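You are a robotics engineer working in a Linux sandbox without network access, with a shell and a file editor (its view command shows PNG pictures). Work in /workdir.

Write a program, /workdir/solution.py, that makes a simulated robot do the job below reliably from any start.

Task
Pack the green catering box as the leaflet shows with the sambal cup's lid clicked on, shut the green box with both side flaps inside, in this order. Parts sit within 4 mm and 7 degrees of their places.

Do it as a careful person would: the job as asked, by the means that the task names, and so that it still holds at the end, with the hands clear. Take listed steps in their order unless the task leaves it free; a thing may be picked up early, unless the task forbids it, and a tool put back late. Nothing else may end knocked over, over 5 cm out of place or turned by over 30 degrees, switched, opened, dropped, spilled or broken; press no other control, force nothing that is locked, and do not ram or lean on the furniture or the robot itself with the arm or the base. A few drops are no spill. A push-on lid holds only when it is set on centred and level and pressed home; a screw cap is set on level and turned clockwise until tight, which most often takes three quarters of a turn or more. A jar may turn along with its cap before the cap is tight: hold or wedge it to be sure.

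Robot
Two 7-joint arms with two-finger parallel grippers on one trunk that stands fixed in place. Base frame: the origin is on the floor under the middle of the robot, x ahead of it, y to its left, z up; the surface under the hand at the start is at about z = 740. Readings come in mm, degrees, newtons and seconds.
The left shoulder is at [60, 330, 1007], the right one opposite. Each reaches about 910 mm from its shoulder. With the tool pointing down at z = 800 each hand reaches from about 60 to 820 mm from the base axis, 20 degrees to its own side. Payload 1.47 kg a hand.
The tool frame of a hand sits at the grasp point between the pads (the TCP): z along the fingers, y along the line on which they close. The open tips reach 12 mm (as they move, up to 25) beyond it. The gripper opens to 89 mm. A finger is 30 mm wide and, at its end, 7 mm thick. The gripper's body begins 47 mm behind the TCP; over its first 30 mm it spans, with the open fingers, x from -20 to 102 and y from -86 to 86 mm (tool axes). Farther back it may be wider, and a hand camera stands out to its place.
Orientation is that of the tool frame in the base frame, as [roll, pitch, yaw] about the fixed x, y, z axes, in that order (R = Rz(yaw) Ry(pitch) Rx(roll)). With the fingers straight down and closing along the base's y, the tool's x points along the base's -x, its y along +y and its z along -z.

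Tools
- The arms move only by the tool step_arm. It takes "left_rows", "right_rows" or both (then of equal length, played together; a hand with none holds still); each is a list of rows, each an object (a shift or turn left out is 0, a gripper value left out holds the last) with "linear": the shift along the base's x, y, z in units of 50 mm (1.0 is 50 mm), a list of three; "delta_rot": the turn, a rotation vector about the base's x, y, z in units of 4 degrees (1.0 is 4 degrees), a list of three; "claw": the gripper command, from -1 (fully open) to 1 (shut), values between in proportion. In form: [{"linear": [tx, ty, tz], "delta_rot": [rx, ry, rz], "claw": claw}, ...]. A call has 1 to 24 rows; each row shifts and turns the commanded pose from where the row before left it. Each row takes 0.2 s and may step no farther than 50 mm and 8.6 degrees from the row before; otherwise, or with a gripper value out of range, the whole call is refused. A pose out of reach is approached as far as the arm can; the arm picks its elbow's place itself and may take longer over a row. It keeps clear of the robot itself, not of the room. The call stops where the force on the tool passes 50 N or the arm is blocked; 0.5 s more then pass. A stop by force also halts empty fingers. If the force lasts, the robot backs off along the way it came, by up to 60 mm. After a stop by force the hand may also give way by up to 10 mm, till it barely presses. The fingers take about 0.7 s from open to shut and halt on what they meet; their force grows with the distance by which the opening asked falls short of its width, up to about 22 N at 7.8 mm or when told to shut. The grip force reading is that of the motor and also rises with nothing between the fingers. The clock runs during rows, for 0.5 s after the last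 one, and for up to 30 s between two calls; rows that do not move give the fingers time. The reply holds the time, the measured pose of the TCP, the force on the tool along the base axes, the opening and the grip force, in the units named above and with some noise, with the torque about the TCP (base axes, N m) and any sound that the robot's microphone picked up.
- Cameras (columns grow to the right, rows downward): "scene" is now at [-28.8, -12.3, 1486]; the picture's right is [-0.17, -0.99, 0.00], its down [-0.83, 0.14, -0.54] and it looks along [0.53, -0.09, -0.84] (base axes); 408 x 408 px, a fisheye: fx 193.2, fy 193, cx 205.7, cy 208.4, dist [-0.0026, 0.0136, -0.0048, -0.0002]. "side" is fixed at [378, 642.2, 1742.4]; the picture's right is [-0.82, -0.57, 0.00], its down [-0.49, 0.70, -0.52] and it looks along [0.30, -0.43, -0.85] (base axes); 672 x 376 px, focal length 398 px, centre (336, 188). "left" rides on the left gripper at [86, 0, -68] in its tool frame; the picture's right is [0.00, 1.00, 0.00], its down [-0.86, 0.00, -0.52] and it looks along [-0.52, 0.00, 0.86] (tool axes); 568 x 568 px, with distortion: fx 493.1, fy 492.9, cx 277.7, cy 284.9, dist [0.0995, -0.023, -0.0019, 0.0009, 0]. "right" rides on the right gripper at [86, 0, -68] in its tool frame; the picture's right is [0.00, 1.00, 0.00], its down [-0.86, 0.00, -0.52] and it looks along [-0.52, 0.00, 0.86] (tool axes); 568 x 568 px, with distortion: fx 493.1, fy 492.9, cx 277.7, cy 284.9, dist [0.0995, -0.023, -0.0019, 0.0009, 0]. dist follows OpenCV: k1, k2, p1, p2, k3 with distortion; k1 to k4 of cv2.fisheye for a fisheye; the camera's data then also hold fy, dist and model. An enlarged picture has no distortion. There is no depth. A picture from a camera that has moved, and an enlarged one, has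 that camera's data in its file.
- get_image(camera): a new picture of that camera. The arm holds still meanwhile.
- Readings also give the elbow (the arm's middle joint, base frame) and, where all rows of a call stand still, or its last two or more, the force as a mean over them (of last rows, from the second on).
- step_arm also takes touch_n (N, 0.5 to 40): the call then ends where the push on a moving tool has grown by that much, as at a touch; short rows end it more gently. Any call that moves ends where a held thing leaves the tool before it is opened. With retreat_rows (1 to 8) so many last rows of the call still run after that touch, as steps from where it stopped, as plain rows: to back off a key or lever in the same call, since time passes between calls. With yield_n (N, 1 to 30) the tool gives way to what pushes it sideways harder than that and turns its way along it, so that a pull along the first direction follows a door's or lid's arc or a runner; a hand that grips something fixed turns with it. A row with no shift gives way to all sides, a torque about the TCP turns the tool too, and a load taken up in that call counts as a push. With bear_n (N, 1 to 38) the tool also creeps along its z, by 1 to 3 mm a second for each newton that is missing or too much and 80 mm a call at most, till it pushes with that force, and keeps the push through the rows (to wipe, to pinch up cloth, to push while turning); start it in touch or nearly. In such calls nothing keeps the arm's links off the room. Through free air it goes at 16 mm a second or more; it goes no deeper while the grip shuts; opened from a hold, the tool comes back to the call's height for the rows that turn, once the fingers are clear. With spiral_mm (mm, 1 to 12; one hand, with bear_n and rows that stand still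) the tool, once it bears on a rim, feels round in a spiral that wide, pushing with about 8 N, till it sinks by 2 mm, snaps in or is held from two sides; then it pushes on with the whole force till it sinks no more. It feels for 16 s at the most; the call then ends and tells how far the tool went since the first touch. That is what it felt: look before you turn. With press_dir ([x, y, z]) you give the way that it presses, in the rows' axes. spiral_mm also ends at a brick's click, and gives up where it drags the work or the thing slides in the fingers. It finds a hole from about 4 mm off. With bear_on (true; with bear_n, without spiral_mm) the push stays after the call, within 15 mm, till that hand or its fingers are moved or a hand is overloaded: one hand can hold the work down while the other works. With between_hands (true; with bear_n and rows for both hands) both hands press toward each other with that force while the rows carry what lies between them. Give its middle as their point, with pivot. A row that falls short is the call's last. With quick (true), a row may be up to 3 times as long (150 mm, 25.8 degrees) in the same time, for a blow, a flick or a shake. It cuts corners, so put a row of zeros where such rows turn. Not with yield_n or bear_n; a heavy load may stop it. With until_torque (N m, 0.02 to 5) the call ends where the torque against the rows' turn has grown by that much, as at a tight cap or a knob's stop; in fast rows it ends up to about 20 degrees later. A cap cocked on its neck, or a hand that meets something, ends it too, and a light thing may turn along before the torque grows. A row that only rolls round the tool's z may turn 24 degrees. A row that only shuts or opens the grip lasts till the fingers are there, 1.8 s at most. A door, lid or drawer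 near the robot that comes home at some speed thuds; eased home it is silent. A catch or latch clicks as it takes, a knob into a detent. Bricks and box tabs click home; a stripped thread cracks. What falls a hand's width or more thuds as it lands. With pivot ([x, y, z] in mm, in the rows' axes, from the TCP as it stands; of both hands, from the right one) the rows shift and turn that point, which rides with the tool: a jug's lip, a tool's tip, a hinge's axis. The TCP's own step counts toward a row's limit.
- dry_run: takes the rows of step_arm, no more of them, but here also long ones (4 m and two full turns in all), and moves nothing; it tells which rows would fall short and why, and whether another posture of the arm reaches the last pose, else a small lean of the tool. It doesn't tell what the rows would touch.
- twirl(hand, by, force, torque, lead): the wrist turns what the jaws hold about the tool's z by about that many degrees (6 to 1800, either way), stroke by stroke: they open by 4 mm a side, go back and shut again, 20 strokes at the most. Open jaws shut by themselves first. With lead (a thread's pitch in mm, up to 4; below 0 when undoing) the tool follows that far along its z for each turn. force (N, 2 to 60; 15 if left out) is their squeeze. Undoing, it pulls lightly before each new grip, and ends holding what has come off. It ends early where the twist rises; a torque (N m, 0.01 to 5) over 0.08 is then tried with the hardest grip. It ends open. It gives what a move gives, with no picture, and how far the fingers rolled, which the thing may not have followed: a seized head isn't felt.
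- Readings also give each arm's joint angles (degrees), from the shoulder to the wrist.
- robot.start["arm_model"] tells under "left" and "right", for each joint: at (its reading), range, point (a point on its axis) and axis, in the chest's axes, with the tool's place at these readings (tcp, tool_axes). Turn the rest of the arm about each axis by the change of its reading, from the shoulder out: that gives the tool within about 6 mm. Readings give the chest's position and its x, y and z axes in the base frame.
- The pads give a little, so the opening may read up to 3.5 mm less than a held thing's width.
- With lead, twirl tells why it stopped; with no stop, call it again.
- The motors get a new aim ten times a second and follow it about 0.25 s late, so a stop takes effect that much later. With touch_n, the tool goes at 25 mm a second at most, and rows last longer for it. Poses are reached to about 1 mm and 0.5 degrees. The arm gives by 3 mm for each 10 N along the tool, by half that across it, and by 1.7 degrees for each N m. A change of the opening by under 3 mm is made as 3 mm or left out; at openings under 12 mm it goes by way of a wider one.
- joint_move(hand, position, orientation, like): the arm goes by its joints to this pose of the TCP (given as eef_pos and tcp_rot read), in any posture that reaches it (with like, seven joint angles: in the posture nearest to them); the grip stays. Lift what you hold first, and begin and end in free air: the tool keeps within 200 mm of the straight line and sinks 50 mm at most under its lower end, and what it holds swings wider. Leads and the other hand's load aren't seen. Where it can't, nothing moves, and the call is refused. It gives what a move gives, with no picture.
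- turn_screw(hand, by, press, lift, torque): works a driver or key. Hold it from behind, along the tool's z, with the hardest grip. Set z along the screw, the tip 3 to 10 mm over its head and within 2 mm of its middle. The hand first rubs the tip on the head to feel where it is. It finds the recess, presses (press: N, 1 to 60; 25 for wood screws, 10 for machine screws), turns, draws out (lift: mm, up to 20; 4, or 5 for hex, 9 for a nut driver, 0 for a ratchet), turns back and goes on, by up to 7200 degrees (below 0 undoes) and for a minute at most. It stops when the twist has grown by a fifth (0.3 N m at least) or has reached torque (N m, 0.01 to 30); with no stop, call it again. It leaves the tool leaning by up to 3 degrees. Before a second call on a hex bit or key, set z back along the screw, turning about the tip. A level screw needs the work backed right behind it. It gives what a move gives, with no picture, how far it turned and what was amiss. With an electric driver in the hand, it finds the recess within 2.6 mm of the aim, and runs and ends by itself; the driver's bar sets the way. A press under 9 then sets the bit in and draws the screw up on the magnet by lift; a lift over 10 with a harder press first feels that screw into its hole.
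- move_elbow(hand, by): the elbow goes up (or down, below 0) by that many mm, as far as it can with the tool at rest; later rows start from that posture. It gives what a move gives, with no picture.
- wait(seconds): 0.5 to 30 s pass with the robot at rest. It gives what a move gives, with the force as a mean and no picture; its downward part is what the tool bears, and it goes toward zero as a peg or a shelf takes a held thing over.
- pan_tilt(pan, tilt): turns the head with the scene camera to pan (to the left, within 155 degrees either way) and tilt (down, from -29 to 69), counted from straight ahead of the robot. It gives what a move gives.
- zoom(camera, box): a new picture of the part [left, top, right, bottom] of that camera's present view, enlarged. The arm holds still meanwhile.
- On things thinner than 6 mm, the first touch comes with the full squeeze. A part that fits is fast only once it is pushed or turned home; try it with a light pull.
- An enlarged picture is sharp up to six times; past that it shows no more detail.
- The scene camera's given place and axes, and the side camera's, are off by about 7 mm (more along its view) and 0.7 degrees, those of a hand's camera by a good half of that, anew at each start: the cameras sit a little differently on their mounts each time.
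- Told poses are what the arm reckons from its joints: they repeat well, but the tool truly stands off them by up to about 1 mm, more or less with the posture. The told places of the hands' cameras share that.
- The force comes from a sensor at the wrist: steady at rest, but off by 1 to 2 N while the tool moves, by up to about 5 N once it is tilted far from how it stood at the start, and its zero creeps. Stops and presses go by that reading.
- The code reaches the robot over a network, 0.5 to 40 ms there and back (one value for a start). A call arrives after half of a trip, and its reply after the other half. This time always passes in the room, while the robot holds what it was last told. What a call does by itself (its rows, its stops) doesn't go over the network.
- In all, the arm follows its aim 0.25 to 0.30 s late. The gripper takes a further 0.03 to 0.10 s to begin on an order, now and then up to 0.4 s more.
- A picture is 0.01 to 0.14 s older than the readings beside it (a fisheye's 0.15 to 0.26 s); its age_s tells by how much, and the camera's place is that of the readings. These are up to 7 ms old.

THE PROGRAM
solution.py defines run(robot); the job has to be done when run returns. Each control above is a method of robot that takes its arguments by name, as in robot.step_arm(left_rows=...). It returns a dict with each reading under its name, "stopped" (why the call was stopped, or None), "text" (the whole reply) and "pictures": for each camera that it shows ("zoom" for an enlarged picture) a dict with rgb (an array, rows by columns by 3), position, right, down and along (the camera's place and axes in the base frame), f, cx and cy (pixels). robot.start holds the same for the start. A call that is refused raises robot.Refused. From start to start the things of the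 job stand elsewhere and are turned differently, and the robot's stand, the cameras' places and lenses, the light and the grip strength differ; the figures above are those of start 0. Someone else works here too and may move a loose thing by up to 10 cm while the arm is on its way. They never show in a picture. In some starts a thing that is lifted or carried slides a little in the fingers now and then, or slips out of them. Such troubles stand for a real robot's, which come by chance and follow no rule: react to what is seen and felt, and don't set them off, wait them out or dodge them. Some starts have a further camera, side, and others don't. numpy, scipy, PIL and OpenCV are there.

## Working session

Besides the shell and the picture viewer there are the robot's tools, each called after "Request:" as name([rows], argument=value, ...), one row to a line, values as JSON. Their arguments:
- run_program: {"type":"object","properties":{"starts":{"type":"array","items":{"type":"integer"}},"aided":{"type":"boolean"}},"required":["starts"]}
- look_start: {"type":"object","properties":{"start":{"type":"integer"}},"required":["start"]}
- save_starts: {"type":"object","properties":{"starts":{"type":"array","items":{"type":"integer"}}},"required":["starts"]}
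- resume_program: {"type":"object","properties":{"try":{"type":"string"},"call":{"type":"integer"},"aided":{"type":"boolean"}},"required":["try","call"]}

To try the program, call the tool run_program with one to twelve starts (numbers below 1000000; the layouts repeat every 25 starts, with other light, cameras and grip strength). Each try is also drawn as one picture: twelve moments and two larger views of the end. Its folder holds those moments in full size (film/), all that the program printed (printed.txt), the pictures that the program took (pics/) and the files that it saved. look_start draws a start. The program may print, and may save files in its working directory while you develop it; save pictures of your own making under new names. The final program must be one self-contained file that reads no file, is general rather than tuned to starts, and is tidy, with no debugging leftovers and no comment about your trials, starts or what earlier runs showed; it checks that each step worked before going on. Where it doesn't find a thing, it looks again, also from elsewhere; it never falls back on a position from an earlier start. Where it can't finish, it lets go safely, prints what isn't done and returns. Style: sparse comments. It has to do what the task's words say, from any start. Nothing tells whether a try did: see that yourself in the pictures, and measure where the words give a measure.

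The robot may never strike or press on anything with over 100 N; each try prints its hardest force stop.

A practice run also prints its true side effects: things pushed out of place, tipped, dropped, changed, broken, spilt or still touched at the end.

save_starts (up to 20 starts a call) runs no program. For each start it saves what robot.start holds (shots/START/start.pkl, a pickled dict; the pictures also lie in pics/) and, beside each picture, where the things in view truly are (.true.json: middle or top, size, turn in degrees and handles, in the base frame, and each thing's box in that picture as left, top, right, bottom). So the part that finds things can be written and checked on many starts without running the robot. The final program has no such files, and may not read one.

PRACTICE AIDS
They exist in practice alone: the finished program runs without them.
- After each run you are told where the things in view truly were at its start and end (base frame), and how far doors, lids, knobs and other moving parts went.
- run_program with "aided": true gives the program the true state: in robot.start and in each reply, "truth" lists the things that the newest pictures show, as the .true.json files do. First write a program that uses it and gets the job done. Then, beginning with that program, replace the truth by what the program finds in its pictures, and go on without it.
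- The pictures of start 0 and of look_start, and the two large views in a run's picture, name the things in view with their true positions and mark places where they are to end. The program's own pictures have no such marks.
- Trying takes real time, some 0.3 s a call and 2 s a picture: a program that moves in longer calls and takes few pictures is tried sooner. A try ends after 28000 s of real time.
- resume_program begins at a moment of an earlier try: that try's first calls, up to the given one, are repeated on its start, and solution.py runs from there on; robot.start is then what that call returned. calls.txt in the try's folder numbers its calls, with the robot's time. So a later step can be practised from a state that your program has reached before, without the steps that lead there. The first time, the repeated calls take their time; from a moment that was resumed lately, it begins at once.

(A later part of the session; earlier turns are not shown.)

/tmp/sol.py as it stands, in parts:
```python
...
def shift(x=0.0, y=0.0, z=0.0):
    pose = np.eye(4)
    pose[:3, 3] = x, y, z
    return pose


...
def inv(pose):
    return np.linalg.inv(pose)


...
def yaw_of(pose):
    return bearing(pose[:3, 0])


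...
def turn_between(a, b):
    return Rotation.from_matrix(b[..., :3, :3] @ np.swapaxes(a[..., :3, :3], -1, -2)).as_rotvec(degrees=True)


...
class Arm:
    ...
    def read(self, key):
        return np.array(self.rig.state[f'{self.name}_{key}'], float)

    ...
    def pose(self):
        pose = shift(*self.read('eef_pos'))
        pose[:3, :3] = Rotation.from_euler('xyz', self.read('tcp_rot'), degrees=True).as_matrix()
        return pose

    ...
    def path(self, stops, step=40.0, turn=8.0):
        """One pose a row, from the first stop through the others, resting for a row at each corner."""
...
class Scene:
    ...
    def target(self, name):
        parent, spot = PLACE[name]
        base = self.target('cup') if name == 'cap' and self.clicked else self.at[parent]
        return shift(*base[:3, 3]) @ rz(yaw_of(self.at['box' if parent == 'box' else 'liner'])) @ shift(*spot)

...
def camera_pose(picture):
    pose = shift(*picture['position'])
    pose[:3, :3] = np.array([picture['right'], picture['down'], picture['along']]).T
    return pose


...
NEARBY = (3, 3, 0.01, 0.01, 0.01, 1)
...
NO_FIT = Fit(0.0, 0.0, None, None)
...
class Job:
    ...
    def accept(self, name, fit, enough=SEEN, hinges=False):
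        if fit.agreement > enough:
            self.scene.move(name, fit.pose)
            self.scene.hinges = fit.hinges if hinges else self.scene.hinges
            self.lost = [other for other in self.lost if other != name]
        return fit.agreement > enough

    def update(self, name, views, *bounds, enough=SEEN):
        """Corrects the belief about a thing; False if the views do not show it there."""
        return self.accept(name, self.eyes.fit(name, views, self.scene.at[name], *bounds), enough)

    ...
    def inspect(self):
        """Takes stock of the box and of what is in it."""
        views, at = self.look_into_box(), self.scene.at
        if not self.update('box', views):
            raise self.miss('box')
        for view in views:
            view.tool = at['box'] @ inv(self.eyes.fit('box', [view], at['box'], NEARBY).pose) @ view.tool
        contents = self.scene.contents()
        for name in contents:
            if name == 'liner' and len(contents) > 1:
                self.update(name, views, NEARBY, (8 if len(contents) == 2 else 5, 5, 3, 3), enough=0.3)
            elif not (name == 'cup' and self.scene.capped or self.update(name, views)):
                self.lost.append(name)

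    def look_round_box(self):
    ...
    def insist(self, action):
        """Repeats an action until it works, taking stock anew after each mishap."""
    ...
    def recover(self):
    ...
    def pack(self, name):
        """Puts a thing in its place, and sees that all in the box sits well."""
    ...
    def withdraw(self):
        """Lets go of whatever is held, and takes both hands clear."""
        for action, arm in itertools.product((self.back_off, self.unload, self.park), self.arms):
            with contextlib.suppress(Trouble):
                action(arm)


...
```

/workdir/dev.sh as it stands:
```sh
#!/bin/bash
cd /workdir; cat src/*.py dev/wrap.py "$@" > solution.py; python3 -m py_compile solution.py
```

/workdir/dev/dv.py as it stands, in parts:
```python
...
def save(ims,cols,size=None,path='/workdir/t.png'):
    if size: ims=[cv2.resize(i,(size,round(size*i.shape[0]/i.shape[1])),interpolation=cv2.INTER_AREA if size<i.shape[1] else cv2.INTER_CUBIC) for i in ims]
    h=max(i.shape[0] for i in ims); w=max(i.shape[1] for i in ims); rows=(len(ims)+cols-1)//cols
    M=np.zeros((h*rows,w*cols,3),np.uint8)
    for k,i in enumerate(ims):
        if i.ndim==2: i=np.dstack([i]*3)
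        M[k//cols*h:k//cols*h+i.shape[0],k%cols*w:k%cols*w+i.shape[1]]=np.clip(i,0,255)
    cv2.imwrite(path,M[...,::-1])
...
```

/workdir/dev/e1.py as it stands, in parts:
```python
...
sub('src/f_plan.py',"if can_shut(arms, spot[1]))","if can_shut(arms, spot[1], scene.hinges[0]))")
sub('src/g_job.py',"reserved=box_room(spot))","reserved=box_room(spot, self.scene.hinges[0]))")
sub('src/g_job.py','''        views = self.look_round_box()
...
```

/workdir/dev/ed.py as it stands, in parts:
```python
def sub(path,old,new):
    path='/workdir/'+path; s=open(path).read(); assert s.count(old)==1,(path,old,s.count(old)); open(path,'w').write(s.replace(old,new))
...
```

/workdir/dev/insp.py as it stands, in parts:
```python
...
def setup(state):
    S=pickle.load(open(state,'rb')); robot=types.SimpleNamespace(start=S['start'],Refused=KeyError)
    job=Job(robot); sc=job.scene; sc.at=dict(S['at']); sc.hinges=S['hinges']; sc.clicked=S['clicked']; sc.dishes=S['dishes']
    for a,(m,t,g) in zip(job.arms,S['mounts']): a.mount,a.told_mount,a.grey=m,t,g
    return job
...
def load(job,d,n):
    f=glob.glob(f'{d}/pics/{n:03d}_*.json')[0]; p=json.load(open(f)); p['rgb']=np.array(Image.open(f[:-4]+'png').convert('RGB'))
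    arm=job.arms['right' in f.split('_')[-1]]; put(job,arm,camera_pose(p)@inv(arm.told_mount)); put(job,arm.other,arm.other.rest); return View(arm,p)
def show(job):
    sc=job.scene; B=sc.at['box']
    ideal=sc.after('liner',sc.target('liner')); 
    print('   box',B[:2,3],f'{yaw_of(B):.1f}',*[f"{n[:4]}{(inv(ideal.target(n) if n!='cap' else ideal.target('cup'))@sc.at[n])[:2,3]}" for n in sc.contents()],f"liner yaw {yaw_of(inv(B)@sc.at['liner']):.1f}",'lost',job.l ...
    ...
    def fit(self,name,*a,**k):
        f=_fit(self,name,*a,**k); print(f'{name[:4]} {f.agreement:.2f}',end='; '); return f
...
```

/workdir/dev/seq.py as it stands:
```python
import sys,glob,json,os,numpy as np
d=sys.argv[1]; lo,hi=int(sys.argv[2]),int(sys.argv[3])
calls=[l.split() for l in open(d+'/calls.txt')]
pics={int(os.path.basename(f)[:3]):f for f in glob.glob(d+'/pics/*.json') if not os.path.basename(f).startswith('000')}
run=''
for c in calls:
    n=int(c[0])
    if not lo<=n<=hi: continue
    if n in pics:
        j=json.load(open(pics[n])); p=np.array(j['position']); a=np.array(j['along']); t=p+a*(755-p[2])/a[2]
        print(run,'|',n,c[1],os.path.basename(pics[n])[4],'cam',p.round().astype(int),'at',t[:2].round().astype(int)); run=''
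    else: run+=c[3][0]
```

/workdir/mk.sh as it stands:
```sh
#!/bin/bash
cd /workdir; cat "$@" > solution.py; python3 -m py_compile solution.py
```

```bash
cd /workdir; grep "fit liner\|fit box\|fit rice" runs/079_start173/log.txt | sed -n '20,200p' | grep "\[[0-9]*, [0-9]*\]" | cut -c1-110 | tail -42; cat > /tmp/t.py <<'E'
import sys; sys.path.insert(0,'/workdir/dev')
from insp import *
job=setup('runs/079_start173/state_509.pkl'); sc=job.scene
for pair in ((422,424),(457,459),(514,516),(678,680)):
    views=[load(job,'runs/078_start173',n) for n in pair]; job.look_into_box=lambda:views; sc.at['liner']=sc.target('liner'); job.inspect(); print(pair,end=''); show(job)
    for y in (-7,-4,-2,0,2,4):
        out=[]
        for vs,reach in ((views,(5,5,3,3)),(views,(3,3,3)),(views[:1],(5,5,3,3)),(views[1:],(5,5,3,3))):
            f=job.eyes.fit('liner',vs,sc.target('liner')@shift(0,y),NEARBY,reach); out.append(f"{f.agreement:.2f} {(inv(sc.target('liner'))@f.pose)[:2,3]}")
        print('     ',y,*out,sep='  |  ')
E
python3 /tmp/t.py; sed -n '/^def wall_form/,/^$/p' src/d_sight.py
```

```text
[109 194]   fit box [36, 37] 0.87 moved 0.1 err [ 0.8 -0.4 -0.5] -0.2 [105.1   0.5  -0.8]
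[109 194]   fit liner [36, 37] 0.79 moved 0.2 err [ 0.7 -0.5 -0. ] -0.5 
[144 246]   fit box [46, 47] 0.84 moved 2.2 err [ 0.5 -0.6 -0.5] -0.5 [104.6  -0.4   0.7]
[144 246]   fit liner [46, 47] 0.76 moved 1.6 err [ 0.3 -0.4  0. ] 0.3 
[163 276]   fit box [48, 49] 0.88 moved 0.3 err [ 0.8 -0.8 -0.5] -0.4 [104.8   0.2  -0.5]
[163 276]   fit liner [48, 49] 0.77 moved 0.1 err [ 0.6 -0.5  0. ] 0.4 
[201 326]   fit box [58, 59] 0.90 moved 1.0 err [ 0.6 -0.7 -0.5] -0.4 [104.9   0.8   0.1]
[201 326]   fit liner [58, 59] 0.73 moved 0.1 err [ 0.4 -0.4  0. ] 0.4 
[201 326]   fit rice [58, 59] 0.82 moved 2.3 err [ 0.6 -0.6  1. ] -0.3 
[221 357]   fit box [60, 61] 0.90 moved 0.3 err [ 0.8 -0.9 -0.5] -0.4 [105.4   1.2   0.1]
[221 357]   fit liner [60, 61] 0.75 moved 0.1 err [ 0.7 -0.6  0. ] 0.4 
[221 357]   fit rice [60, 61] 0.81 moved 1.2 err [ 0.8 -0.2  1. ] -0.1 
[257 416]   fit box [70, 71] 0.93 moved 0.5 err [ 0.7 -0.6 -0.5] -0.4 [105.5   1.6   1.6]
[257 416]   fit liner [70, 71] 0.69 moved 0.2 err [ 0.3 -0.3  0. ] 0.4 
[257 416]   fit rice [70, 71] 0.72 moved 0.2 err [ 0.8 -0.1  1. ] -0.7 
[313 491]   fit box [80, 81] 0.95 moved 0.7 err [ 0.6 -0.2 -0.5] -0.4 [104.9   0.9   0.9]
[313 491]   fit liner [80, 81] 0.69 moved 0.0 err [0.3 0.  0. ] 0.3 
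[313 491]   fit rice [80, 81] 0.64 moved 0.1 err [0.9 0.3 1. ] -0.7 
[357 550]   fit box [90, 91] 0.94 moved 0.5 err [ 0.5 -0.4 -0.5] -0.5 [105.4   0.8   1. ]
[357 550]   fit liner [90, 91] 0.62 moved 0.0 err [ 0.2 -0.1 -0. ] 0.3 
[357 550]   fit rice [90, 91] 0.65 moved 0.0 err [0.7 0.1 1. ] -0.7 
[395 613]   fit box [92, 93] 0.95 moved 0.4 err [ 0.8 -0.3 -0.5] -0.4 [105.2   0.8   1. ]
[395 613]   fit liner [92, 93] 0.63 moved 0.1 err [ 0.6 -0.1 -0. ] 0.4 
[395 613]   fit rice [92, 93] 0.65 moved 0.0 err [1.1 0.1 1. ] -0.6 
[435 665]   fit box [102, 103] 0.91 moved 0.5 err [ 0.8 -0.2 -0.5] -0.4 [105.6   0.7   1. ]
[435 665]   fit liner [102, 103] 0.61 moved 0.1 err [ 0.6 -0.  -0. ] 0.3 
[435 665]   fit rice [102, 103] 0.65 moved 0.1 err [1.1 0.3 1. ] -0.7 
[472 716]   fit box [112, 113] 0.96 moved 1.5 err [ 0.3  0.1 -0.5] 0.2 [105.7   0.7   1.9]
[472 716]   fit liner [112, 113] 0.60 moved 0.0 err [ 0.1  0.3 -0. ] -0.0 
[472 716]   fit rice [112, 113] 0.64 moved 1.6 err [ 1.1 -0.5  1. ] -1.1 
[509 772]   fit box [114, 115] 0.89 moved 0.2 err [ 0.3 -0.2 -0.5] 0.2 [105.3   0.5   0.3]
[509 772]   fit liner [114, 115] 0.62 moved 0.0 err [ 0.2  0.1 -0. ] 0.1 
[509 772]   fit rice [114, 115] 0.79 moved 1.6 err [ 0.5 -0.7  1. ] -0.5 
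(422, 424)   box [397.   -1.1] -90.6 line[ 0.1 -1.9] drum[ 0.1 -1.8] rice[-0.9 -0.9] cup[-1.3 -2.3] cap[-1.3 -2.3] tofu[ 1.  -1.4] temp[-0.3 -2.3] cucu[-0.5 -2.1] liner yaw -0.5 lost ['cucumber']
       |  -7  |  0.49 [-0.1 -7.7]  |  0.49 [-0.1 -7.7]  |  0.51 [ 1.2 -7.8]  |  0.53 [-0.6 -7.7]
       |  -4  |  0.49 [ 0.1 -1.8]  |  0.37 [-0.5 -2.8]  |  0.55 [ 1.  -1.8]  |  0.51 [-0.5 -1.6]
       |  -2  |  0.50 [ 0.2 -1.8]  |  0.50 [ 0.2 -1.8]  |  0.58 [ 0.8 -2.2]  |  0.51 [-0.5 -1.6]
       |  0  |  0.49 [ 0.2 -1.9]  |  0.49 [-0.  -1.8]  |  0.55 [ 0.9 -2.2]  |  0.52 [-0.5 -1.6]
       |  2  |  0.33 [-0.4  1. ]  |  0.32 [-0.5  1.7]  |  0.35 [1.5 4.1]  |  0.38 [-0.6  0.3]
       |  4  |  0.36 [-0.2  4. ]  |  0.36 [-0.1  4. ]  |  0.42 [0.6 4.2]  |  0.37 [-0.7  4.4]
(457, 459)   box [395.    0.9] -90.4 line[1.2 2.3] drum[ 0.6 -0.2] rice[-0.   4.1] cup[-1.3 -0.9] cap[-1.3 -0.9] tofu[1.6 2.4] temp[0.3 0.2] cucu[ 3.7 -1.5] liner yaw -0.1 lost []
       |  -7  |  0.43 [ 1.1 -7. ]  |  0.44 [ 1.1 -7.1]  |  0.36 [ 1.1 -7.2]  |  0.48 [ 0.9 -7.1]
       |  -4  |  0.45 [ 1.1 -5.9]  |  0.43 [ 0.9 -5.1]  |  0.43 [ 1.7 -4.8]  |  0.48 [ 0.9 -5.2]
       |  -2  |  0.45 [ 1.1 -5.7]  |  0.42 [ 1.  -5.1]  |  0.43 [ 0.2 -5.8]  |  0.49 [ 0.9 -4.5]
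       |  0  |  0.49 [1.4 2.3]  |  0.49 [1.3 2.3]  |  0.52 [2.1 2.1]  |  0.53 [0.9 2.3]
       |  2  |  0.50 [1.5 2.1]  |  0.50 [1.3 2.1]  |  0.58 [2.2 1.8]  |  0.53 [0.9 2.3]
       |  4  |  0.42 [0.8 3.8]  |  0.43 [0.8 3.9]  |  0.36 [-0.4  2.2]  |  0.48 [0.7 4.1]
(514, 516)   box [397.   -3.6] -90.8 line[-0.5  0.8] drum[-0.9 -0.4] rice[-3.4  0.5] cup[-1.4 -2. ] cap[-1.4 -2. ] tofu[1.5 2. ] temp[-0.2  0.2] cucu[ 2.7 -3.7] liner yaw 1.0 lost []
       |  -7  |  0.58 [-0.3 -6.8]  |  0.58 [-0.3 -6.8]  |  0.59 [-0.3 -6.8]  |  0.56 [-0.4 -7. ]
       |  -4  |  0.56 [-0.4 -6.4]  |  0.56 [-0.4 -5.8]  |  0.58 [-0.3 -6.7]  |  0.58 [-0.4 -5.3]
       |  -2  |  0.61 [-0.5  0.8]  |  0.54 [-0.5  0.8]  |  0.63 [-0.4  0.8]  |  0.58 [-0.5  0.8]
       |  0  |  0.61 [-0.5  0.8]  |  0.61 [-0.5  0.8]  |  0.64 [-0.4  0.8]  |  0.58 [-0.5  0.8]
       |  2  |  0.63 [-0.5  0.8]  |  0.63 [-0.5  0.8]  |  0.66 [-0.5  0.8]  |  0.60 [-0.5  0.9]
       |  4  |  0.53 [-0.6  5.8]  |  0.53 [-0.6  5.6]  |  0.50 [-0.5  3.2]  |  0.51 [-0.6  5.6]
(678, 680)   box [395.4  -2.3] -90.4 line[-0.1  0.5] drum[-0.4 -2.2] rice[-0.4 -4. ] cup[ 0.4 -3.7] cap[ 0.4 -3.7] tofu[-0.  -2.5] temp[-0.7 -2.3] cucu[-0.8 -4.7] liner yaw 0.6 lost []
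       |  -7  |  0.43 [ 0.1 -7.7]  |  0.43 [ 0.1 -7.7]  |  0.51 [ 0.4 -7.6]  |  0.48 [-0.6 -6.4]
       |  -4  |  0.45 [-0.4 -5.4]  |  0.45 [-0.4 -5.2]  |  0.49 [ 0.6 -7. ]  |  0.53 [-0.6 -5.1]
       |  -2  |  0.47 [-0.4  0.5]  |  0.41 [-0.2 -0.3]  |  0.47 [ 0.8 -0.7]  |  0.40 [-0.6 -1.8]
       |  0  |  0.46 [-0.2  0.2]  |  0.46 [-0.2  0.2]  |  0.51 [ 0.8 -0.6]  |  0.52 [-0.7  0.7]
       |  2  |  0.48 [-0.3 -0.1]  |  0.48 [-0.3  0.1]  |  0.54 [ 0.8 -0.6]  |  0.53 [-0.7  0.7]
       |  4  |  0.40 [-0.1  5. ]  |  0.40 [-0.1  5. ]  |  0.43 [0.2 5.2]  |  0.46 [-0.7  4.6]
def wall_form(eye):
    """The faces of the liner's dividers, and the inner ones of its sides, that are turned to the eye."""
    faces = []
    for a, b, top in WALLS:
        normal = unit(np.subtract(b, a))[::-1] * (-1, 1)
        ahead = (eye[:2] - a) @ normal
        if (abs(ahead) if (a, b) in DIVIDERS else ahead) > 0.15 * eye[2]:
            faces.append(np.array([(*(end + np.sign(ahead) * normal), z) for end in (a, b) for z in (4.2, top)]))
    return faces
```

```bash
cd /workdir; python3 - <<'E'
exec(open('/workdir/dev/ed.py').read())
sub('src/g_job.py','''                self.update(name, views, NEARBY, (8 if len(contents) == 2 else 5, 5, 3, 3), enough=0.3)
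            elif not (name == 'cup' and self.scene.capped or self.update(name, views)):
                self.lost.append(name)
''','''                self.find_liner(views, 8 if len(contents) == 2 else 5)
            elif not (name == 'cup' and self.scene.capped or self.update(name, views)):
                self.lost.append(name)

    def find_liner(self, views, reach):
        """Under the food, one wall is easily taken for another: so it tries several guesses, within the play that the box leaves."""
        centred = self.scene.target('liner')
        fits = [self.eyes.fit('liner', views, guess, NEARBY, (reach, 5, 3, 3))
                for guess in (self.scene.at['liner'], centred @ shift(0, -2), centred @ shift(0, 2))]
        possible = [fit for fit in fits if abs((inv(centred) @ fit.pose)[1, 3]) < 4]
        self.accept('liner', max(possible, key=lambda fit: fit.agreement, default=NO_FIT), 0.3)
''')
E
cat src/*.py > /tmp/sol.py; python3 dev/insp.py; python3 dev/seq.py runs/078_start173 200 380 | grep "37[5-8] " | cut -c1-100 | sed 's/.*|//'; python3 - <<'E'
import pickle,numpy as np
np.set_printoptions(precision=2,suppress=True)
S=pickle.load(open('/workdir/runs/079_start173/state_509.pkl','rb'))
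for m,t,g in S['mounts']: print(m[:3,3],t[:3,3],g)
E
cat runs/078_start173/pics/000_right.json; echo; cat runs/079_start173/pics/000_right.json
```

```text
   box [397.8  -0.3] -89.8 line[-0.2 -1.8] drum[-0.5  0.5] rice[-0.  0.] cup[-0.7 -1.8] cap[-0.7 -1.8] tofu[1.2 0. ] temp[-0.2 -2.6] cucu[-0.5 -2.1] liner yaw -0.2 lost []
(457, 459) box 0.52; box 0.76; box 0.92; line 0.46; line 0.45; line 0.49; drum 0.89; rice 0.52; cap 0.84; tofu 0.76; temp 0.84; cucu 0.77; 
   box [395.    0.9] -90.4 line[1.4 2. ] drum[ 0.6 -0.2] rice[-0.   4.1] cup[-1.3 -0.9] cap[-1.3 -0.9] tofu[1.6 2.4] temp[0.3 0.2] cucu[ 3.7 -1.5] liner yaw -0.3 lost []
(461, 464) box 0.54; box 0.73; box 0.91; line 0.49; line 0.43; line 0.48; drum 0.88; rice 0.51; cap 0.82; tofu 0.73; temp 0.85; cucu 0.72; 
   box [394.5   0.8] -90.1 line[1.4 2.2] drum[ 0.6 -0.3] rice[-0.  4.] cup[-1.4 -0.9] cap[-1.4 -0.9] tofu[1.6 2.4] temp[0.2 0.2] cucu[ 3.5 -1.6] liner yaw -0.2 lost []
(514, 516) box 0.91; box 0.89; box 0.95; line 0.63; line 0.60; line 0.62; drum 0.93; rice 0.79; cap 0.93; tofu 0.94; temp 0.76; cucu 0.79; 
   box [397.   -3.6] -90.8 line[-0.5  0.8] drum[-0.9 -0.4] rice[-3.4  0.5] cup[-1.4 -2. ] cap[-1.4 -2. ] tofu[1.5 2. ] temp[-0.2  0.2] cucu[ 2.7 -3.7] liner yaw 0.9 lost []
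(613, 615) box 0.90; box 0.88; box 0.95; line 0.57; line 0.55; line 0.58; drum 0.94; rice 0.78; cap 0.92; tofu 0.93; temp 0.81; cucu 0.78; 
   box [396.9  -3.6] -90.8 line[-0.4  0.8] drum[-0.9 -1.2] rice[-0.1 -2.1] cup[ 0.9 -3.3] cap[ 0.9 -3.3] tofu[-0.1 -1.4] temp[-0.1 -2. ] cucu[-0.7 -3.8] liner yaw 0.9 lost []
(629, 631) box 0.91; box 0.88; box 0.96; line 0.62; line 0.59; line 0.62; drum 0.93; rice 0.79; cap 0.92; tofu 0.93; temp 0.83; cucu 0.79; 
   box [396.8  -3.5] -90.7 line[-0.5  0.8] drum[-0.9 -1.2] rice[-0.1 -2.1] cup[ 0.9 -3.3] cap[ 0.9 -3.3] tofu[-0.2 -1.4] temp[-0.2 -1.9] cucu[-0.6 -3.7] liner yaw 0.9 lost []
(678, 680) box 0.52; box 0.74; box 0.92; line 0.50; line 0.47; line 0.49; drum 0.88; rice 0.51; cap 0.83; tofu 0.69; temp 0.86; cucu 0.76; 
   box [395.4  -2.3] -90.4 line[-0.5 -0.2] drum[-0.3 -2.2] rice[-0.4 -4. ] cup[ 0.4 -3.7] cap[ 0.4 -3.7] tofu[-0.  -2.5] temp[-0.7 -2.3] cucu[-0.8 -4.7] liner yaw 0.9 lost []
 213 353.4 r cam [ 388  -94 1030] at [377   7]
 215 355.8 r cam [ 416   13 1044] at [376   2]
 273 433.2 r cam [ 417   12 1044] at [378   1]
 319 498.0 r cam [ 416   12 1044] at [377   1]
 339 529.5 l cam [ 391   94 1032] at [378  -7]
 341 534.0 l cam [ 419  -12 1046] at [378  -1]
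 363 563.4 r cam [455 -74 884] at [376 -72]
 378 584.5 r cam [ 385  -56 1041] at [378   4]
 380 589.1 r cam [ 417   12 1044] at [377   0]
[ 85.29   1.39 -71.9 ] [ 86.2   -0.62 -68.2 ] [123.09 127.49 128.34]
[ 86.82  -1.32 -69.05] [ 87.7   0.8 -66.6] [117.5  118.05 116.06]
{"position": [299.2, -59.7, 1141.6], "right": [-0.0005, 1.0, -0.0009], "down": [0.8571, 0.0009, 0.5152], "along": [0.5152, -0.0004, -0.8571], "f": 493.1, "cx": 277.7, "cy": 284.9, "fy": 492.9, "dist": [0.0995, -0.023, -0.0019, 0.0009, 0], "model": "radial", "age_s": 0.044}
{"position": [299.2, -59.7, 1141.6], "right": [-0.0005, 1.0, -0.0009], "down": [0.8571, 0.0009, 0.5152], "along": [0.5152, -0.0004, -0.8571], "f": 493.1, "cx": 277.7, "cy": 284.9, "fy": 492.9, "dist": [0.0995, -0.023, -0.0019, 0.0009, 0], "model": "radial", "age_s": 0.044}
```

```bash
cd /workdir; cat > /tmp/t.py <<'E'
import sys; sys.path.insert(0,'/workdir/dev')
from insp import *
job=setup('runs/079_start173/state_509.pkl'); sc=job.scene; B=sc.at['box']
for pair in ((213,215),(378,380),(422,424),(457,459),(461,464),(514,516),(678,680)):
    views=[load(job,'runs/078_start173',n) for n in pair]
    print(pair,*[f"{f.agreement:.2f} {f.pose[:2,3]} {yaw_of(f.pose):.1f} {f.hinges}" for f in (job.eyes.fit('box',v,B) for v in (views,views[:1],views[1:]))],[v.picture['age_s'] for v in views],sep=' | ')
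E
python3 /tmp/t.py; sed -n '395,430p' runs/078_start173/calls.txt | tr '\n' ';'; python3 - <<'E'
from PIL import Image, ImageDraw
import glob
d='/workdir/runs/078_start173/pics/'
ns=[213,422,457,678]
W=Image.new('RGB',(4*400,400))
for i,n in enumerate(ns):
    im=Image.open(glob.glob(d+f'{n}_*.png')[0]).convert('RGB').resize((400,400)); ImageDraw.Draw(im).text((4,4),str(n),fill='yellow'); W.paste(im,(i%4*400,i//4*400))
W.save('/tmp/m.png')
E
```

```text
(213, 215) | 0.53 [397.2  -1. ] -90.7 [103.6  -1.7   2.7] | 0.76 [398.   -1.4] -91.3 [106.4  -0.1   1. ] | 0.87 [396.2  -0.1] -91.4 [103.5   1.8   1. ] | [0.027, 0.034]
(378, 380) | 0.54 [397.8  -0.3] -91.3 [100.9   0.9  -2.6] | 0.78 [397.8  -1.4] -91.2 [103.6   1.9   1.6] | 0.93 [395.9  -0.2] -91.2 [104.4   1.6   1. ] | [0.033, 0.044]
(422, 424) | 0.54 [397.   -1.1] -90.6 [104.   -1.8   1. ] | 0.72 [397.9  -1.4] -91.3 [106.3   3.2   1. ] | 0.89 [396.1  -0.3] -91.3 [104.    1.6   1. ] | [0.027, 0.047]
(457, 459) | 0.52 [395.    0.9] -90.4 [101.5   2.   -1.9] | 0.77 [395.2  -0.8] -90.6 [104.    1.9   1.9] | 0.92 [393.3   0.8] -90.6 [104.7   1.2   1. ] | [0.023, 0.04]
(461, 464) | 0.54 [394.5   0.8] -90.1 [103.5  -1.4   1. ] | 0.73 [395.2  -0.7] -90.6 [106.7   3.2   1. ] | 0.90 [393.5   0.8] -90.6 [104.5   1.6   1. ] | [0.015, 0.032]
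(514, 516) | 0.91 [397.   -3.6] -90.8 [107.3   0.7   0.4] | 0.89 [397.2  -3.6] -90.6 [105.7   0.    0.5] | 0.95 [396.9  -3.6] -90.8 [108.1   1.1   0.5] | [0.039, 0.045]
(678, 680) | 0.52 [395.5  -2. ] -90.4 [105.1  -0.2   1. ] | 0.73 [396.3  -3.3] -90.9 [108.    3.2   1. ] | 0.92 [394.4  -1.8] -90.9 [106.1   1.5   1. ] | [0.018, 0.048]
395 609.3 s step_arm;396 610.3 s wait;397 612.1 s step_arm;398 618.3 s step_arm;399 619.7 s step_arm;400 620.7 s joint_move;401 621.7 s joint_move;402 623.6 s step_arm;403 623.7 s get_image;404 625.7 s step_arm;405 625.8 s get_image;406 627.3 s step_arm;407 628.5 s step_arm;408 629.6 s step_arm;409 631.4 s step_arm;410 632.8 s step_arm;411 634.7 s step_arm;412 637.5 s joint_move;413 638.7 s step_arm;414 638.7 s get_image;415 643.1 s joint_move;416 643.1 s get_image;417 647.8 s joint_move;418 647.9 s get_image;419 652.2 s joint_move;420 652.2 s get_image;421 653.9 s step_arm;422 655.9 s joint_move;423 661.5 s step_arm;424 664.7 s step_arm;425 665.6 s joint_move;426 665.6 s get_image;427 667.1 s step_arm;428 667.1 s get_image;429 669.8 s step_arm;430 671.0 s step_arm;
```

View /tmp/m.png

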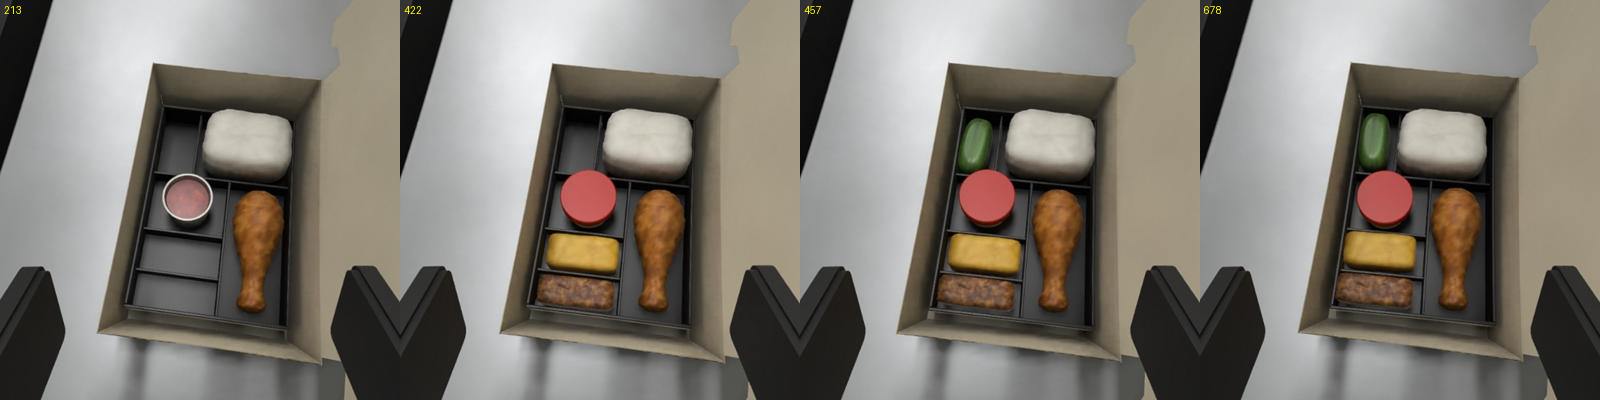

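```bash
cd /workdir; ls runs/079_start173/pics | grep right.png | tr '\n' ' '; cat > /tmp/t.py <<'E'
import sys; sys.path.insert(0,'/workdir/dev')
from insp import *
job=setup('runs/079_start173/state_509.pkl'); sc=job.scene; B=sc.at['box']
S=pickle.load(open('runs/079_start173/shots.pkl','rb'))['shots']
for k in (92,93,102,103):
    s=S[k]; p=s['pic']; arm=job.arms[s['hand']=='right']; T=camera_pose(p)@inv(arm.told_mount)
    print(k,s['hand'],s['call'],s['tool'][:3,3],T[:3,3],turn_between(T,s['tool']),s['mount'][:3,3],p['position'])
E
python3 /tmp/t.py
```

```text
000_right.png 005_right.png 009_right.png 014_right.png 021_right.png 024_right.png 027_right.png 038_right.png 044_right.png 048_right.png 053_right.png 056_right.png 058_right.png 116_right.png 257_right.png 260_right.png 262_right.png 267_right.png 275_right.png 277_right.png 282_right.png 285_right.png 289_right.png 292_right.png 294_right.png 297_right.png 299_right.png 304_right.png 310_right.png 312_right.png 336_right.png 339_right.png 348_right.png 351_right.png 355_right.png 358_right.png 360_right.png 362_right.png 371_right.png 373_right.png 381_right.png 384_right.png 395_right.png 397_right.png 435_right.png 437_right.png 443_right.png 446_right.png 448_right.png 453_right.png 460_right.png 462_right.png 467_right.png 470_right.png 476_right.png 478_right.png 482_right.png 486_right.png 488_right.png 490_right.png 500_right.png 502_right.png 507_right.png 510_right.png 515_right.png 517_right.png 565_right.png 567_right.png 569_right.png 585_right.png 606_right.png 608_right.png 611_right.png 624_right.png 638_right.png 640_right.png 642_right.png 92 right 393 [389.6 -96.1 922.2] [387.6 -97.3 920.5] [ 0.1 -0.1  0.1] [ 86.8  -1.3 -69. ] [ 388.3  -93.9 1030.6]
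93 right 395 [366.6  -4.  949.8] [363.6  -3.  949.3] [ 0.  -0.3  0.1] [ 86.8  -1.3 -69. ] [ 416.7   11.3 1044.7]
102 right 433 [390.1 -96.3 922.5] [388.1 -97.5 920.8] [ 0.1 -0.1  0.1] [ 86.8  -1.3 -69. ] [ 389.2  -94.3 1030.9]
103 right 435 [367.2  -3.6 949.9] [363.8  -2.5 949. ] [ 0.  -0.3  0.1] [ 86.8  -1.3 -69. ] [ 416.9   11.3 1044.5]
```

```bash
cd /workdir; grep -l "state_\|resume" dev/*.py; cat dev/resume.py 2>/dev/null; ls runs/079_start170/*.pkl; sed -n 128,152p runs/078_start170/calls.txt | tr '\n' ';'; grep "ALL\|SLIP" runs/079_start170/log.txt | head -3
```

```text
dev/cfg.py
dev/insp.py
dev/p8.py
dev/res.py
dev/wrap.py
dev/x1.py
dev/x2.py
dev/x4.py
dev/x5.py
runs/079_start170/shots.pkl
runs/079_start170/state_158.pkl
runs/079_start170/state_252.pkl
runs/079_start170/state_287.pkl
runs/079_start170/state_347.pkl
runs/079_start170/state_409.pkl
runs/079_start170/state_443.pkl
runs/079_start170/state_547.pkl
runs/079_start170/state_88.pkl
128 223.2 s joint_move;129 223.2 s get_image;130 229.3 s joint_move;131 232.4 s joint_move;132 232.4 s get_image;133 236.2 s joint_move;134 236.2 s get_image;135 247.3 s joint_move;136 247.3 s get_image;137 250.9 s joint_move;138 251.0 s get_image;139 254.6 s joint_move;140 254.6 s get_image;141 255.8 s step_arm;142 260.3 s joint_move;143 260.3 s get_image;144 261.5 s step_arm;145 261.6 s get_image;146 264.2 s step_arm;147 265.9 s step_arm;148 267.1 s step_arm;149 271.2 s joint_move;150 272.1 s step_arm;151 272.2 s get_image;152 275.0 s joint_move;[88 155]   ALL line[-0.3  1.  -0.5]0
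[158 262]   ALL line[-0.7 -1.2 -0.5]0 drum[-0.7  0.5 -0.5]2
[252 409]   ALL line[-0.7 -1.2 -0.5]-1 drum[ 0.3  0.7 -0.5]2 rice[ 1.2  0.8 -1.5]0
```

```bash
cd /workdir; cat dev/res.py; sed -n 100,130p runs/078_start170/calls.txt | tr '\n' ';'; echo; grep -n "wait" runs/078_start170/calls.txt
```

```text
class Proxy:
    def __init__(s,robot,start): s.robot,s.start=robot,start
    def __getattr__(s,k): return getattr(s.robot,k)
def resumed(robot,path):
    global START
    st=pickle.load(open(path,'rb')); START=st['start']; job=Job(Proxy(robot,START))
    job.rig.wall=st.get('wall',-500); job.scene.at.update(st['at']); job.scene.trodden[:]=st.get('trodden',[]); job.scene.clicked=st.get('clicked'); job.scene.dishes=st.get('dishes',[]); job.scene.hinges[:]=st.get('hinges',(107,0,0))
    for a,(m,t,g) in zip(job.arms,st['mounts']): a.mount,a.told_mount,a.grey=m,t,g
    job.rig.call('wait',seconds=0.5)
    return job
def run(robot):
    job=resumed(robot,RESUME); t=_time.process_time()
    try: experiment(job)
    except Exception: log(traceback.format_exc()); print(traceback.format_exc()[-300:])
    pickle.dump(dict(shots=SHOTS,start=START),open('shots.pkl','wb'))
    print(f"t={J[0].rig.state['time']:.0f} cpu={_time.process_time()-t:.0f}")
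def state(tag):
    r=J[0].rig.call('get_image',camera='scene')
    print(tag,joints(),*[a.read('contact_force') for a in J[0].arms],*[a.width for a in J[0].arms],*[f"{t['name']}:{t.get('now')}" for t in r.get('truth',[]) if 'now' in t])
100 179.7 s joint_move;101 181.0 s step_arm;102 181.1 s get_image;103 185.3 s joint_move;104 185.3 s get_image;105 188.0 s joint_move;106 191.0 s joint_move;107 191.0 s get_image;108 192.2 s step_arm;109 196.6 s joint_move;110 196.6 s get_image;111 197.8 s step_arm;112 197.8 s get_image;113 200.6 s step_arm;114 201.8 s step_arm;115 201.8 s get_image;116 203.0 s step_arm;117 204.1 s wait;118 205.8 s step_arm;119 207.8 s step_arm;120 208.9 s step_arm;121 212.7 s joint_move;122 213.8 s step_arm;123 213.8 s get_image;124 216.7 s joint_move;125 216.7 s get_image;126 220.7 s joint_move;127 220.7 s get_image;128 223.2 s joint_move;129 223.2 s get_image;130 229.3 s joint_move;
117:117 204.1 s wait
317:317 610.2 s wait
```

```bash
cd /workdir; cat > dev/x18.py <<'E'
RESUME='/workdir/runs/079_start170/state_88.pkl'
def experiment(job):
    job.scene.fallen.add('drumstick'); job.lost.append('drumstick'); job.recover()
    job.insist(lambda: job.pack('drumstick')); job.withdraw()
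E
./dev.sh dev/res.py dev/x18.py
```

```text
(no output)
```

Request:
resume_program(try="078_start170", call=120, aided=true)

```text
start 170: the program ran to its end; ended at 420 s after 132 calls; force stops 0; side effects: none; picture: runs/080_start170/film.png
truly, at the start (base frame, mm): green catering box middle [504.0, -25.0, 769.0], turned 33.0 degrees; divided liner middle [492.0, 235.0, 753.0], turned 120.0 degrees; paper rice parcel middle [720.0, 388.0, 764.0], turned -93.0 degrees; baby cucumber middle [734.0, -212.0, 756.0], turned 7.0 degrees; fried drumstick middle [715.0, 278.0, 760.0], turned -85.0 degrees; sambal cup middle [703.0, -12.0, 755.0], turned 127.0 degrees; fried tofu middle [753.0, -274.0, 758.0], turned -78.0 degrees; fried tempeh middle [771.0, -334.0, 760.0], turned -69.0 degrees; sambal cup lid middle [572.0, -237.0, 745.0], turned 168.0 degrees; box lid middle [457.0, 47.0, 865.0], turned to -8.1 degrees (shut 97.0, open 0.0); lid side flap middle [355.0, -22.0, 856.0], turned to -0.0 degrees (shut 101.0, open 0.0); lid side flap middle [561.0, 113.0, 856.0], turned to -0.0 degrees (shut 101.0, open 0.0); shallow steel dish middle [717.0, 323.0, 746.0], turned -93.0 degrees; shallow steel dish middle [753.0, -274.0, 746.0], turned -73.0 degrees
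truly, at the end (base frame, mm): green catering box middle [432.0, -35.0, 769.0], turned -106.0 degrees; divided liner middle [431.0, -36.0, 754.0], turned -106.0 degrees; paper rice parcel middle [720.0, 388.0, 764.0], turned -93.0 degrees; baby cucumber middle [734.0, -212.0, 756.0], turned 7.0 degrees; fried drumstick middle [456.0, -75.0, 760.0], turned -105.0 degrees; sambal cup middle [703.0, -12.0, 755.0], turned 127.0 degrees; fried tofu middle [753.0, -274.0, 758.0], turned -78.0 degrees; fried tempeh middle [771.0, -334.0, 760.0], turned -69.0 degrees; sambal cup lid middle [572.0, -237.0, 745.0], turned 168.0 degrees; lid side flap middle [482.0, -177.0, 856.0], turned to -0.0 degrees (shut 101.0, open 0.0); box lid middle [518.0, -59.0, 864.0], turned to -10.3 degrees (shut 97.0, open 0.0); lid side flap middle [548.0, 60.0, 856.0], turned to -0.0 degrees (shut 101.0, open 0.0)
truly, parts that move: box lid turns from 97 (shut) to 0 (open) degrees: -8.1 at the start, -10.3 to -8.1 on the way, -10.3 at the end; lid side flap turns from 101 (shut) to 0 (open) degrees: -0 at the start, -0 to -0 on the way, -0 at the end; lid side flap turns from 101 (shut) to 0 (open) degrees: -0 at the start, -0 to -0 on the way, -0 at the end; lid side flap turns from 101 (shut) to 0 (open) degrees: -0 at the start, -0 to -0 on the way, -0 at the end; lid side flap turns from 101 (shut) to 0 (open) degrees: -0 at the start, -0 to -0 on the way, -0 at the end; lid side flap turns from 101 (shut) to 0 (open) degrees: -0 at the start, -0 to -0 on the way, -0 at the end; lid side flap turns from 101 (shut) to 0 (open) degrees: -0 at the start, -0 to -0 on the way, -0 at the end; lid side flap turns from 101 (shut) to 0 (open) degrees: -0 at the start, -0 to -0 on the way, -0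 at the end
t=420 cpu=27
```

```bash
cd /workdir; grep -v "  fit\|TEXT" runs/080_start170/log.txt | cut -c1-200
```

```text
[1 210] recover
[1 210] unload left
[1 210] unload right
[1 210] hunt drumstick
[6 218]   search drumstick 2 0.91 err [ 0.4  0.4 -1.2] -0.4
[15 238]   LOCATE drumstick [2, 3, 4, 5] 0.90 tilt 0 true 0 err [ 0.2  0.6 -0. ] in False
[15 238] inspect
[20 254] pack drumstick
[20 254] set_aside drumstick
[20 254] rescue drumstick
[20 254]   RESCUE drumstick 2s left cost 11 pick 267/0 place 300/0 tilt 0 at [540. 300. 740.] w 40/61 out [0. 0. 1.]
[20 254] take drumstick
[36 276]   grip 37.49227558852871 40.5 8.9
[37 277]   took left 0/-0 cost 11 width 40.5 force 9.8
[37 277] bring left
[40 281]   held 12 err [0.1 1.5 0.2] -0.1 tilt 0 40.5 8.8 J3 -3.2
[43 285] put left
[43 285] lower left
[45 287]   held 13 err [1.  1.5 0. ] -0.1 tilt 1 40.5 9.1 J3 -2.7
[45 287]   BEFORE drum[-382.6  -19.    -3.5]45 tilt 1 box [433.0, -36.0, 769.0] -105.0 line[-0.3  1.  -0.5]-1 lid -9.8 hand l 0/-0
[48 289]   held 14 err [1.  1.5 1. ] -0.1 tilt 0 61.3 0.1 J3 -2.7
[48 289]   AFTER drum[-382.6  -19.    -4.5]45 tilt 0 box [433.0, -36.0, 769.0] -105.0 line[-0.3  1.  -0.5]-1 lid -9.8 hand l 0/-0
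[49 291] hunt drumstick
[54 300]   search drumstick 2 0.88 err [0.2 0.2 1.3] 0.1
[71 326]   LOCATE drumstick [17, 18, 19, 20] 0.94 tilt 0 true 0 err [ 0.3 -0.1 -0. ] in False
[71 326] take drumstick
[91 357]   grip 36.5 38.3 7.8
[92 358]   took left 0/-11 cost 82 width 38.3 force 7.9
[92 358] bring left
[96 365]   held 25 err [0.7 0.5 0. ] -0.7 tilt 0 38.3 7.4 J3 1.4
[98 367]   held 26 err [ 0.8  0.7 -0.4] -0.3 tilt 0 38.3 7.8 J3 0.4
[101 371] put left
[101 371] lower left
[103 372]   held 27 err [ 1.3  0.9 -0.1] -1.0 tilt 0 38.3 7.3 J3 -0.3
[103 372]   BEFORE drum[ 0.1 -2.4 13.5]-2 tilt 0 box [433.0, -36.0, 769.0] -105.0 line[-0.   0.  -0.5]-1 lid -9.8 hand l 0/-11
[106 374]   held 28 err [ 2.3 -1.8 14.1] -3.0 tilt 0 42.9 0.0 J3 -0.3
[106 374]   AFTER drum[ 0.   1.7 -0.5]0 tilt 0 box [432.0, -35.0, 769.0] -105.0 line[ 0.3 -1.  -0.5]-1 lid -10.1 hand l 0/-11
[107 376] inspect
[112 384] slide drumstick
[122 403]   creep 0.9 True 5 [ 0.2 -0.2 -3.1] [-0.4  0.5  2.5] 
[124 407] inspect
[131 418]   ALL line[ 1.2 -0.7 -0.5]0 drum[ 0.9  0.6 -0.5]1
[131 418]   RESULT drum[ 0.9  0.6 -0.5]1 believed [1.7 0.8] l[-6,-18,0,103,13,96,85] r[44,-14,1,142,-23,35,52]
[131 418] unload left
[131 418] unload right
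```

```bash
cd /workdir; ./mk.sh src/*.py; cp solution.py solution_081.py; rm -rf src_081; cp -r src src_081; diff solution_078.py solution.py; python3 -m pyflakes solution.py 2>&1 | head
```

```text
448a449,453
>     def rims(self, name):
>         """The dishes, except for a food that still lies well within its own."""
>         untouched = name in FOODS and any(norm((dish - self.at[name])[:2, 3]) < 12 for dish, _ in self.dishes)
>         return [] if untouched or self.inside(name) else self.dishes
> 
1148c1153,1154
<     here = there = scene.obstacles(name)
---
>     there = scene.obstacles(name)
>     here = there + scene.rims(name)
1152,1153d1157
<     if name not in FOODS:
<         here = here + scene.dishes
1180c1184
<     return any(room_for_hand(pick, opening, obstacles + scene.dishes * (name not in FOODS)) > 0 and not straddles(scene, pick, opening)
---
>     return any(room_for_hand(pick, opening, obstacles + scene.rims(name)) > 0 and not straddles(scene, pick, opening)
1641c1645
<                 self.update(name, views, NEARBY, (8 if len(contents) == 2 else 5, 5, 3, 3), enough=0.3)
---
>                 self.find_liner(views, 8 if len(contents) == 2 else 5)
1644a1649,1656
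>     def find_liner(self, views, reach):
>         """Under the food, one wall is easily taken for another: so it tries several guesses, within the play that the box leaves."""
>         centred = self.scene.target('liner')
>         fits = [self.eyes.fit('liner', views, guess, NEARBY, (reach, 5, 3, 3))
>                 for guess in (self.scene.at['liner'], centred @ shift(0, -2), centred @ shift(0, 2))]
>         possible = [fit for fit in fits if abs((inv(centred) @ fit.pose)[1, 3]) < 4]
>         self.accept('liner', max(possible, key=lambda fit: fit.agreement, default=NO_FIT), 0.3)
> 
1865a1878,1879
>         if sum(apart(pose, self.scene.at[name]) < 45 for pose in self.scene.failed) in (2, 4, 6):  # the usual grips do not get it
>             self.rescue(name)
python3.13: No module named pyflakes
```

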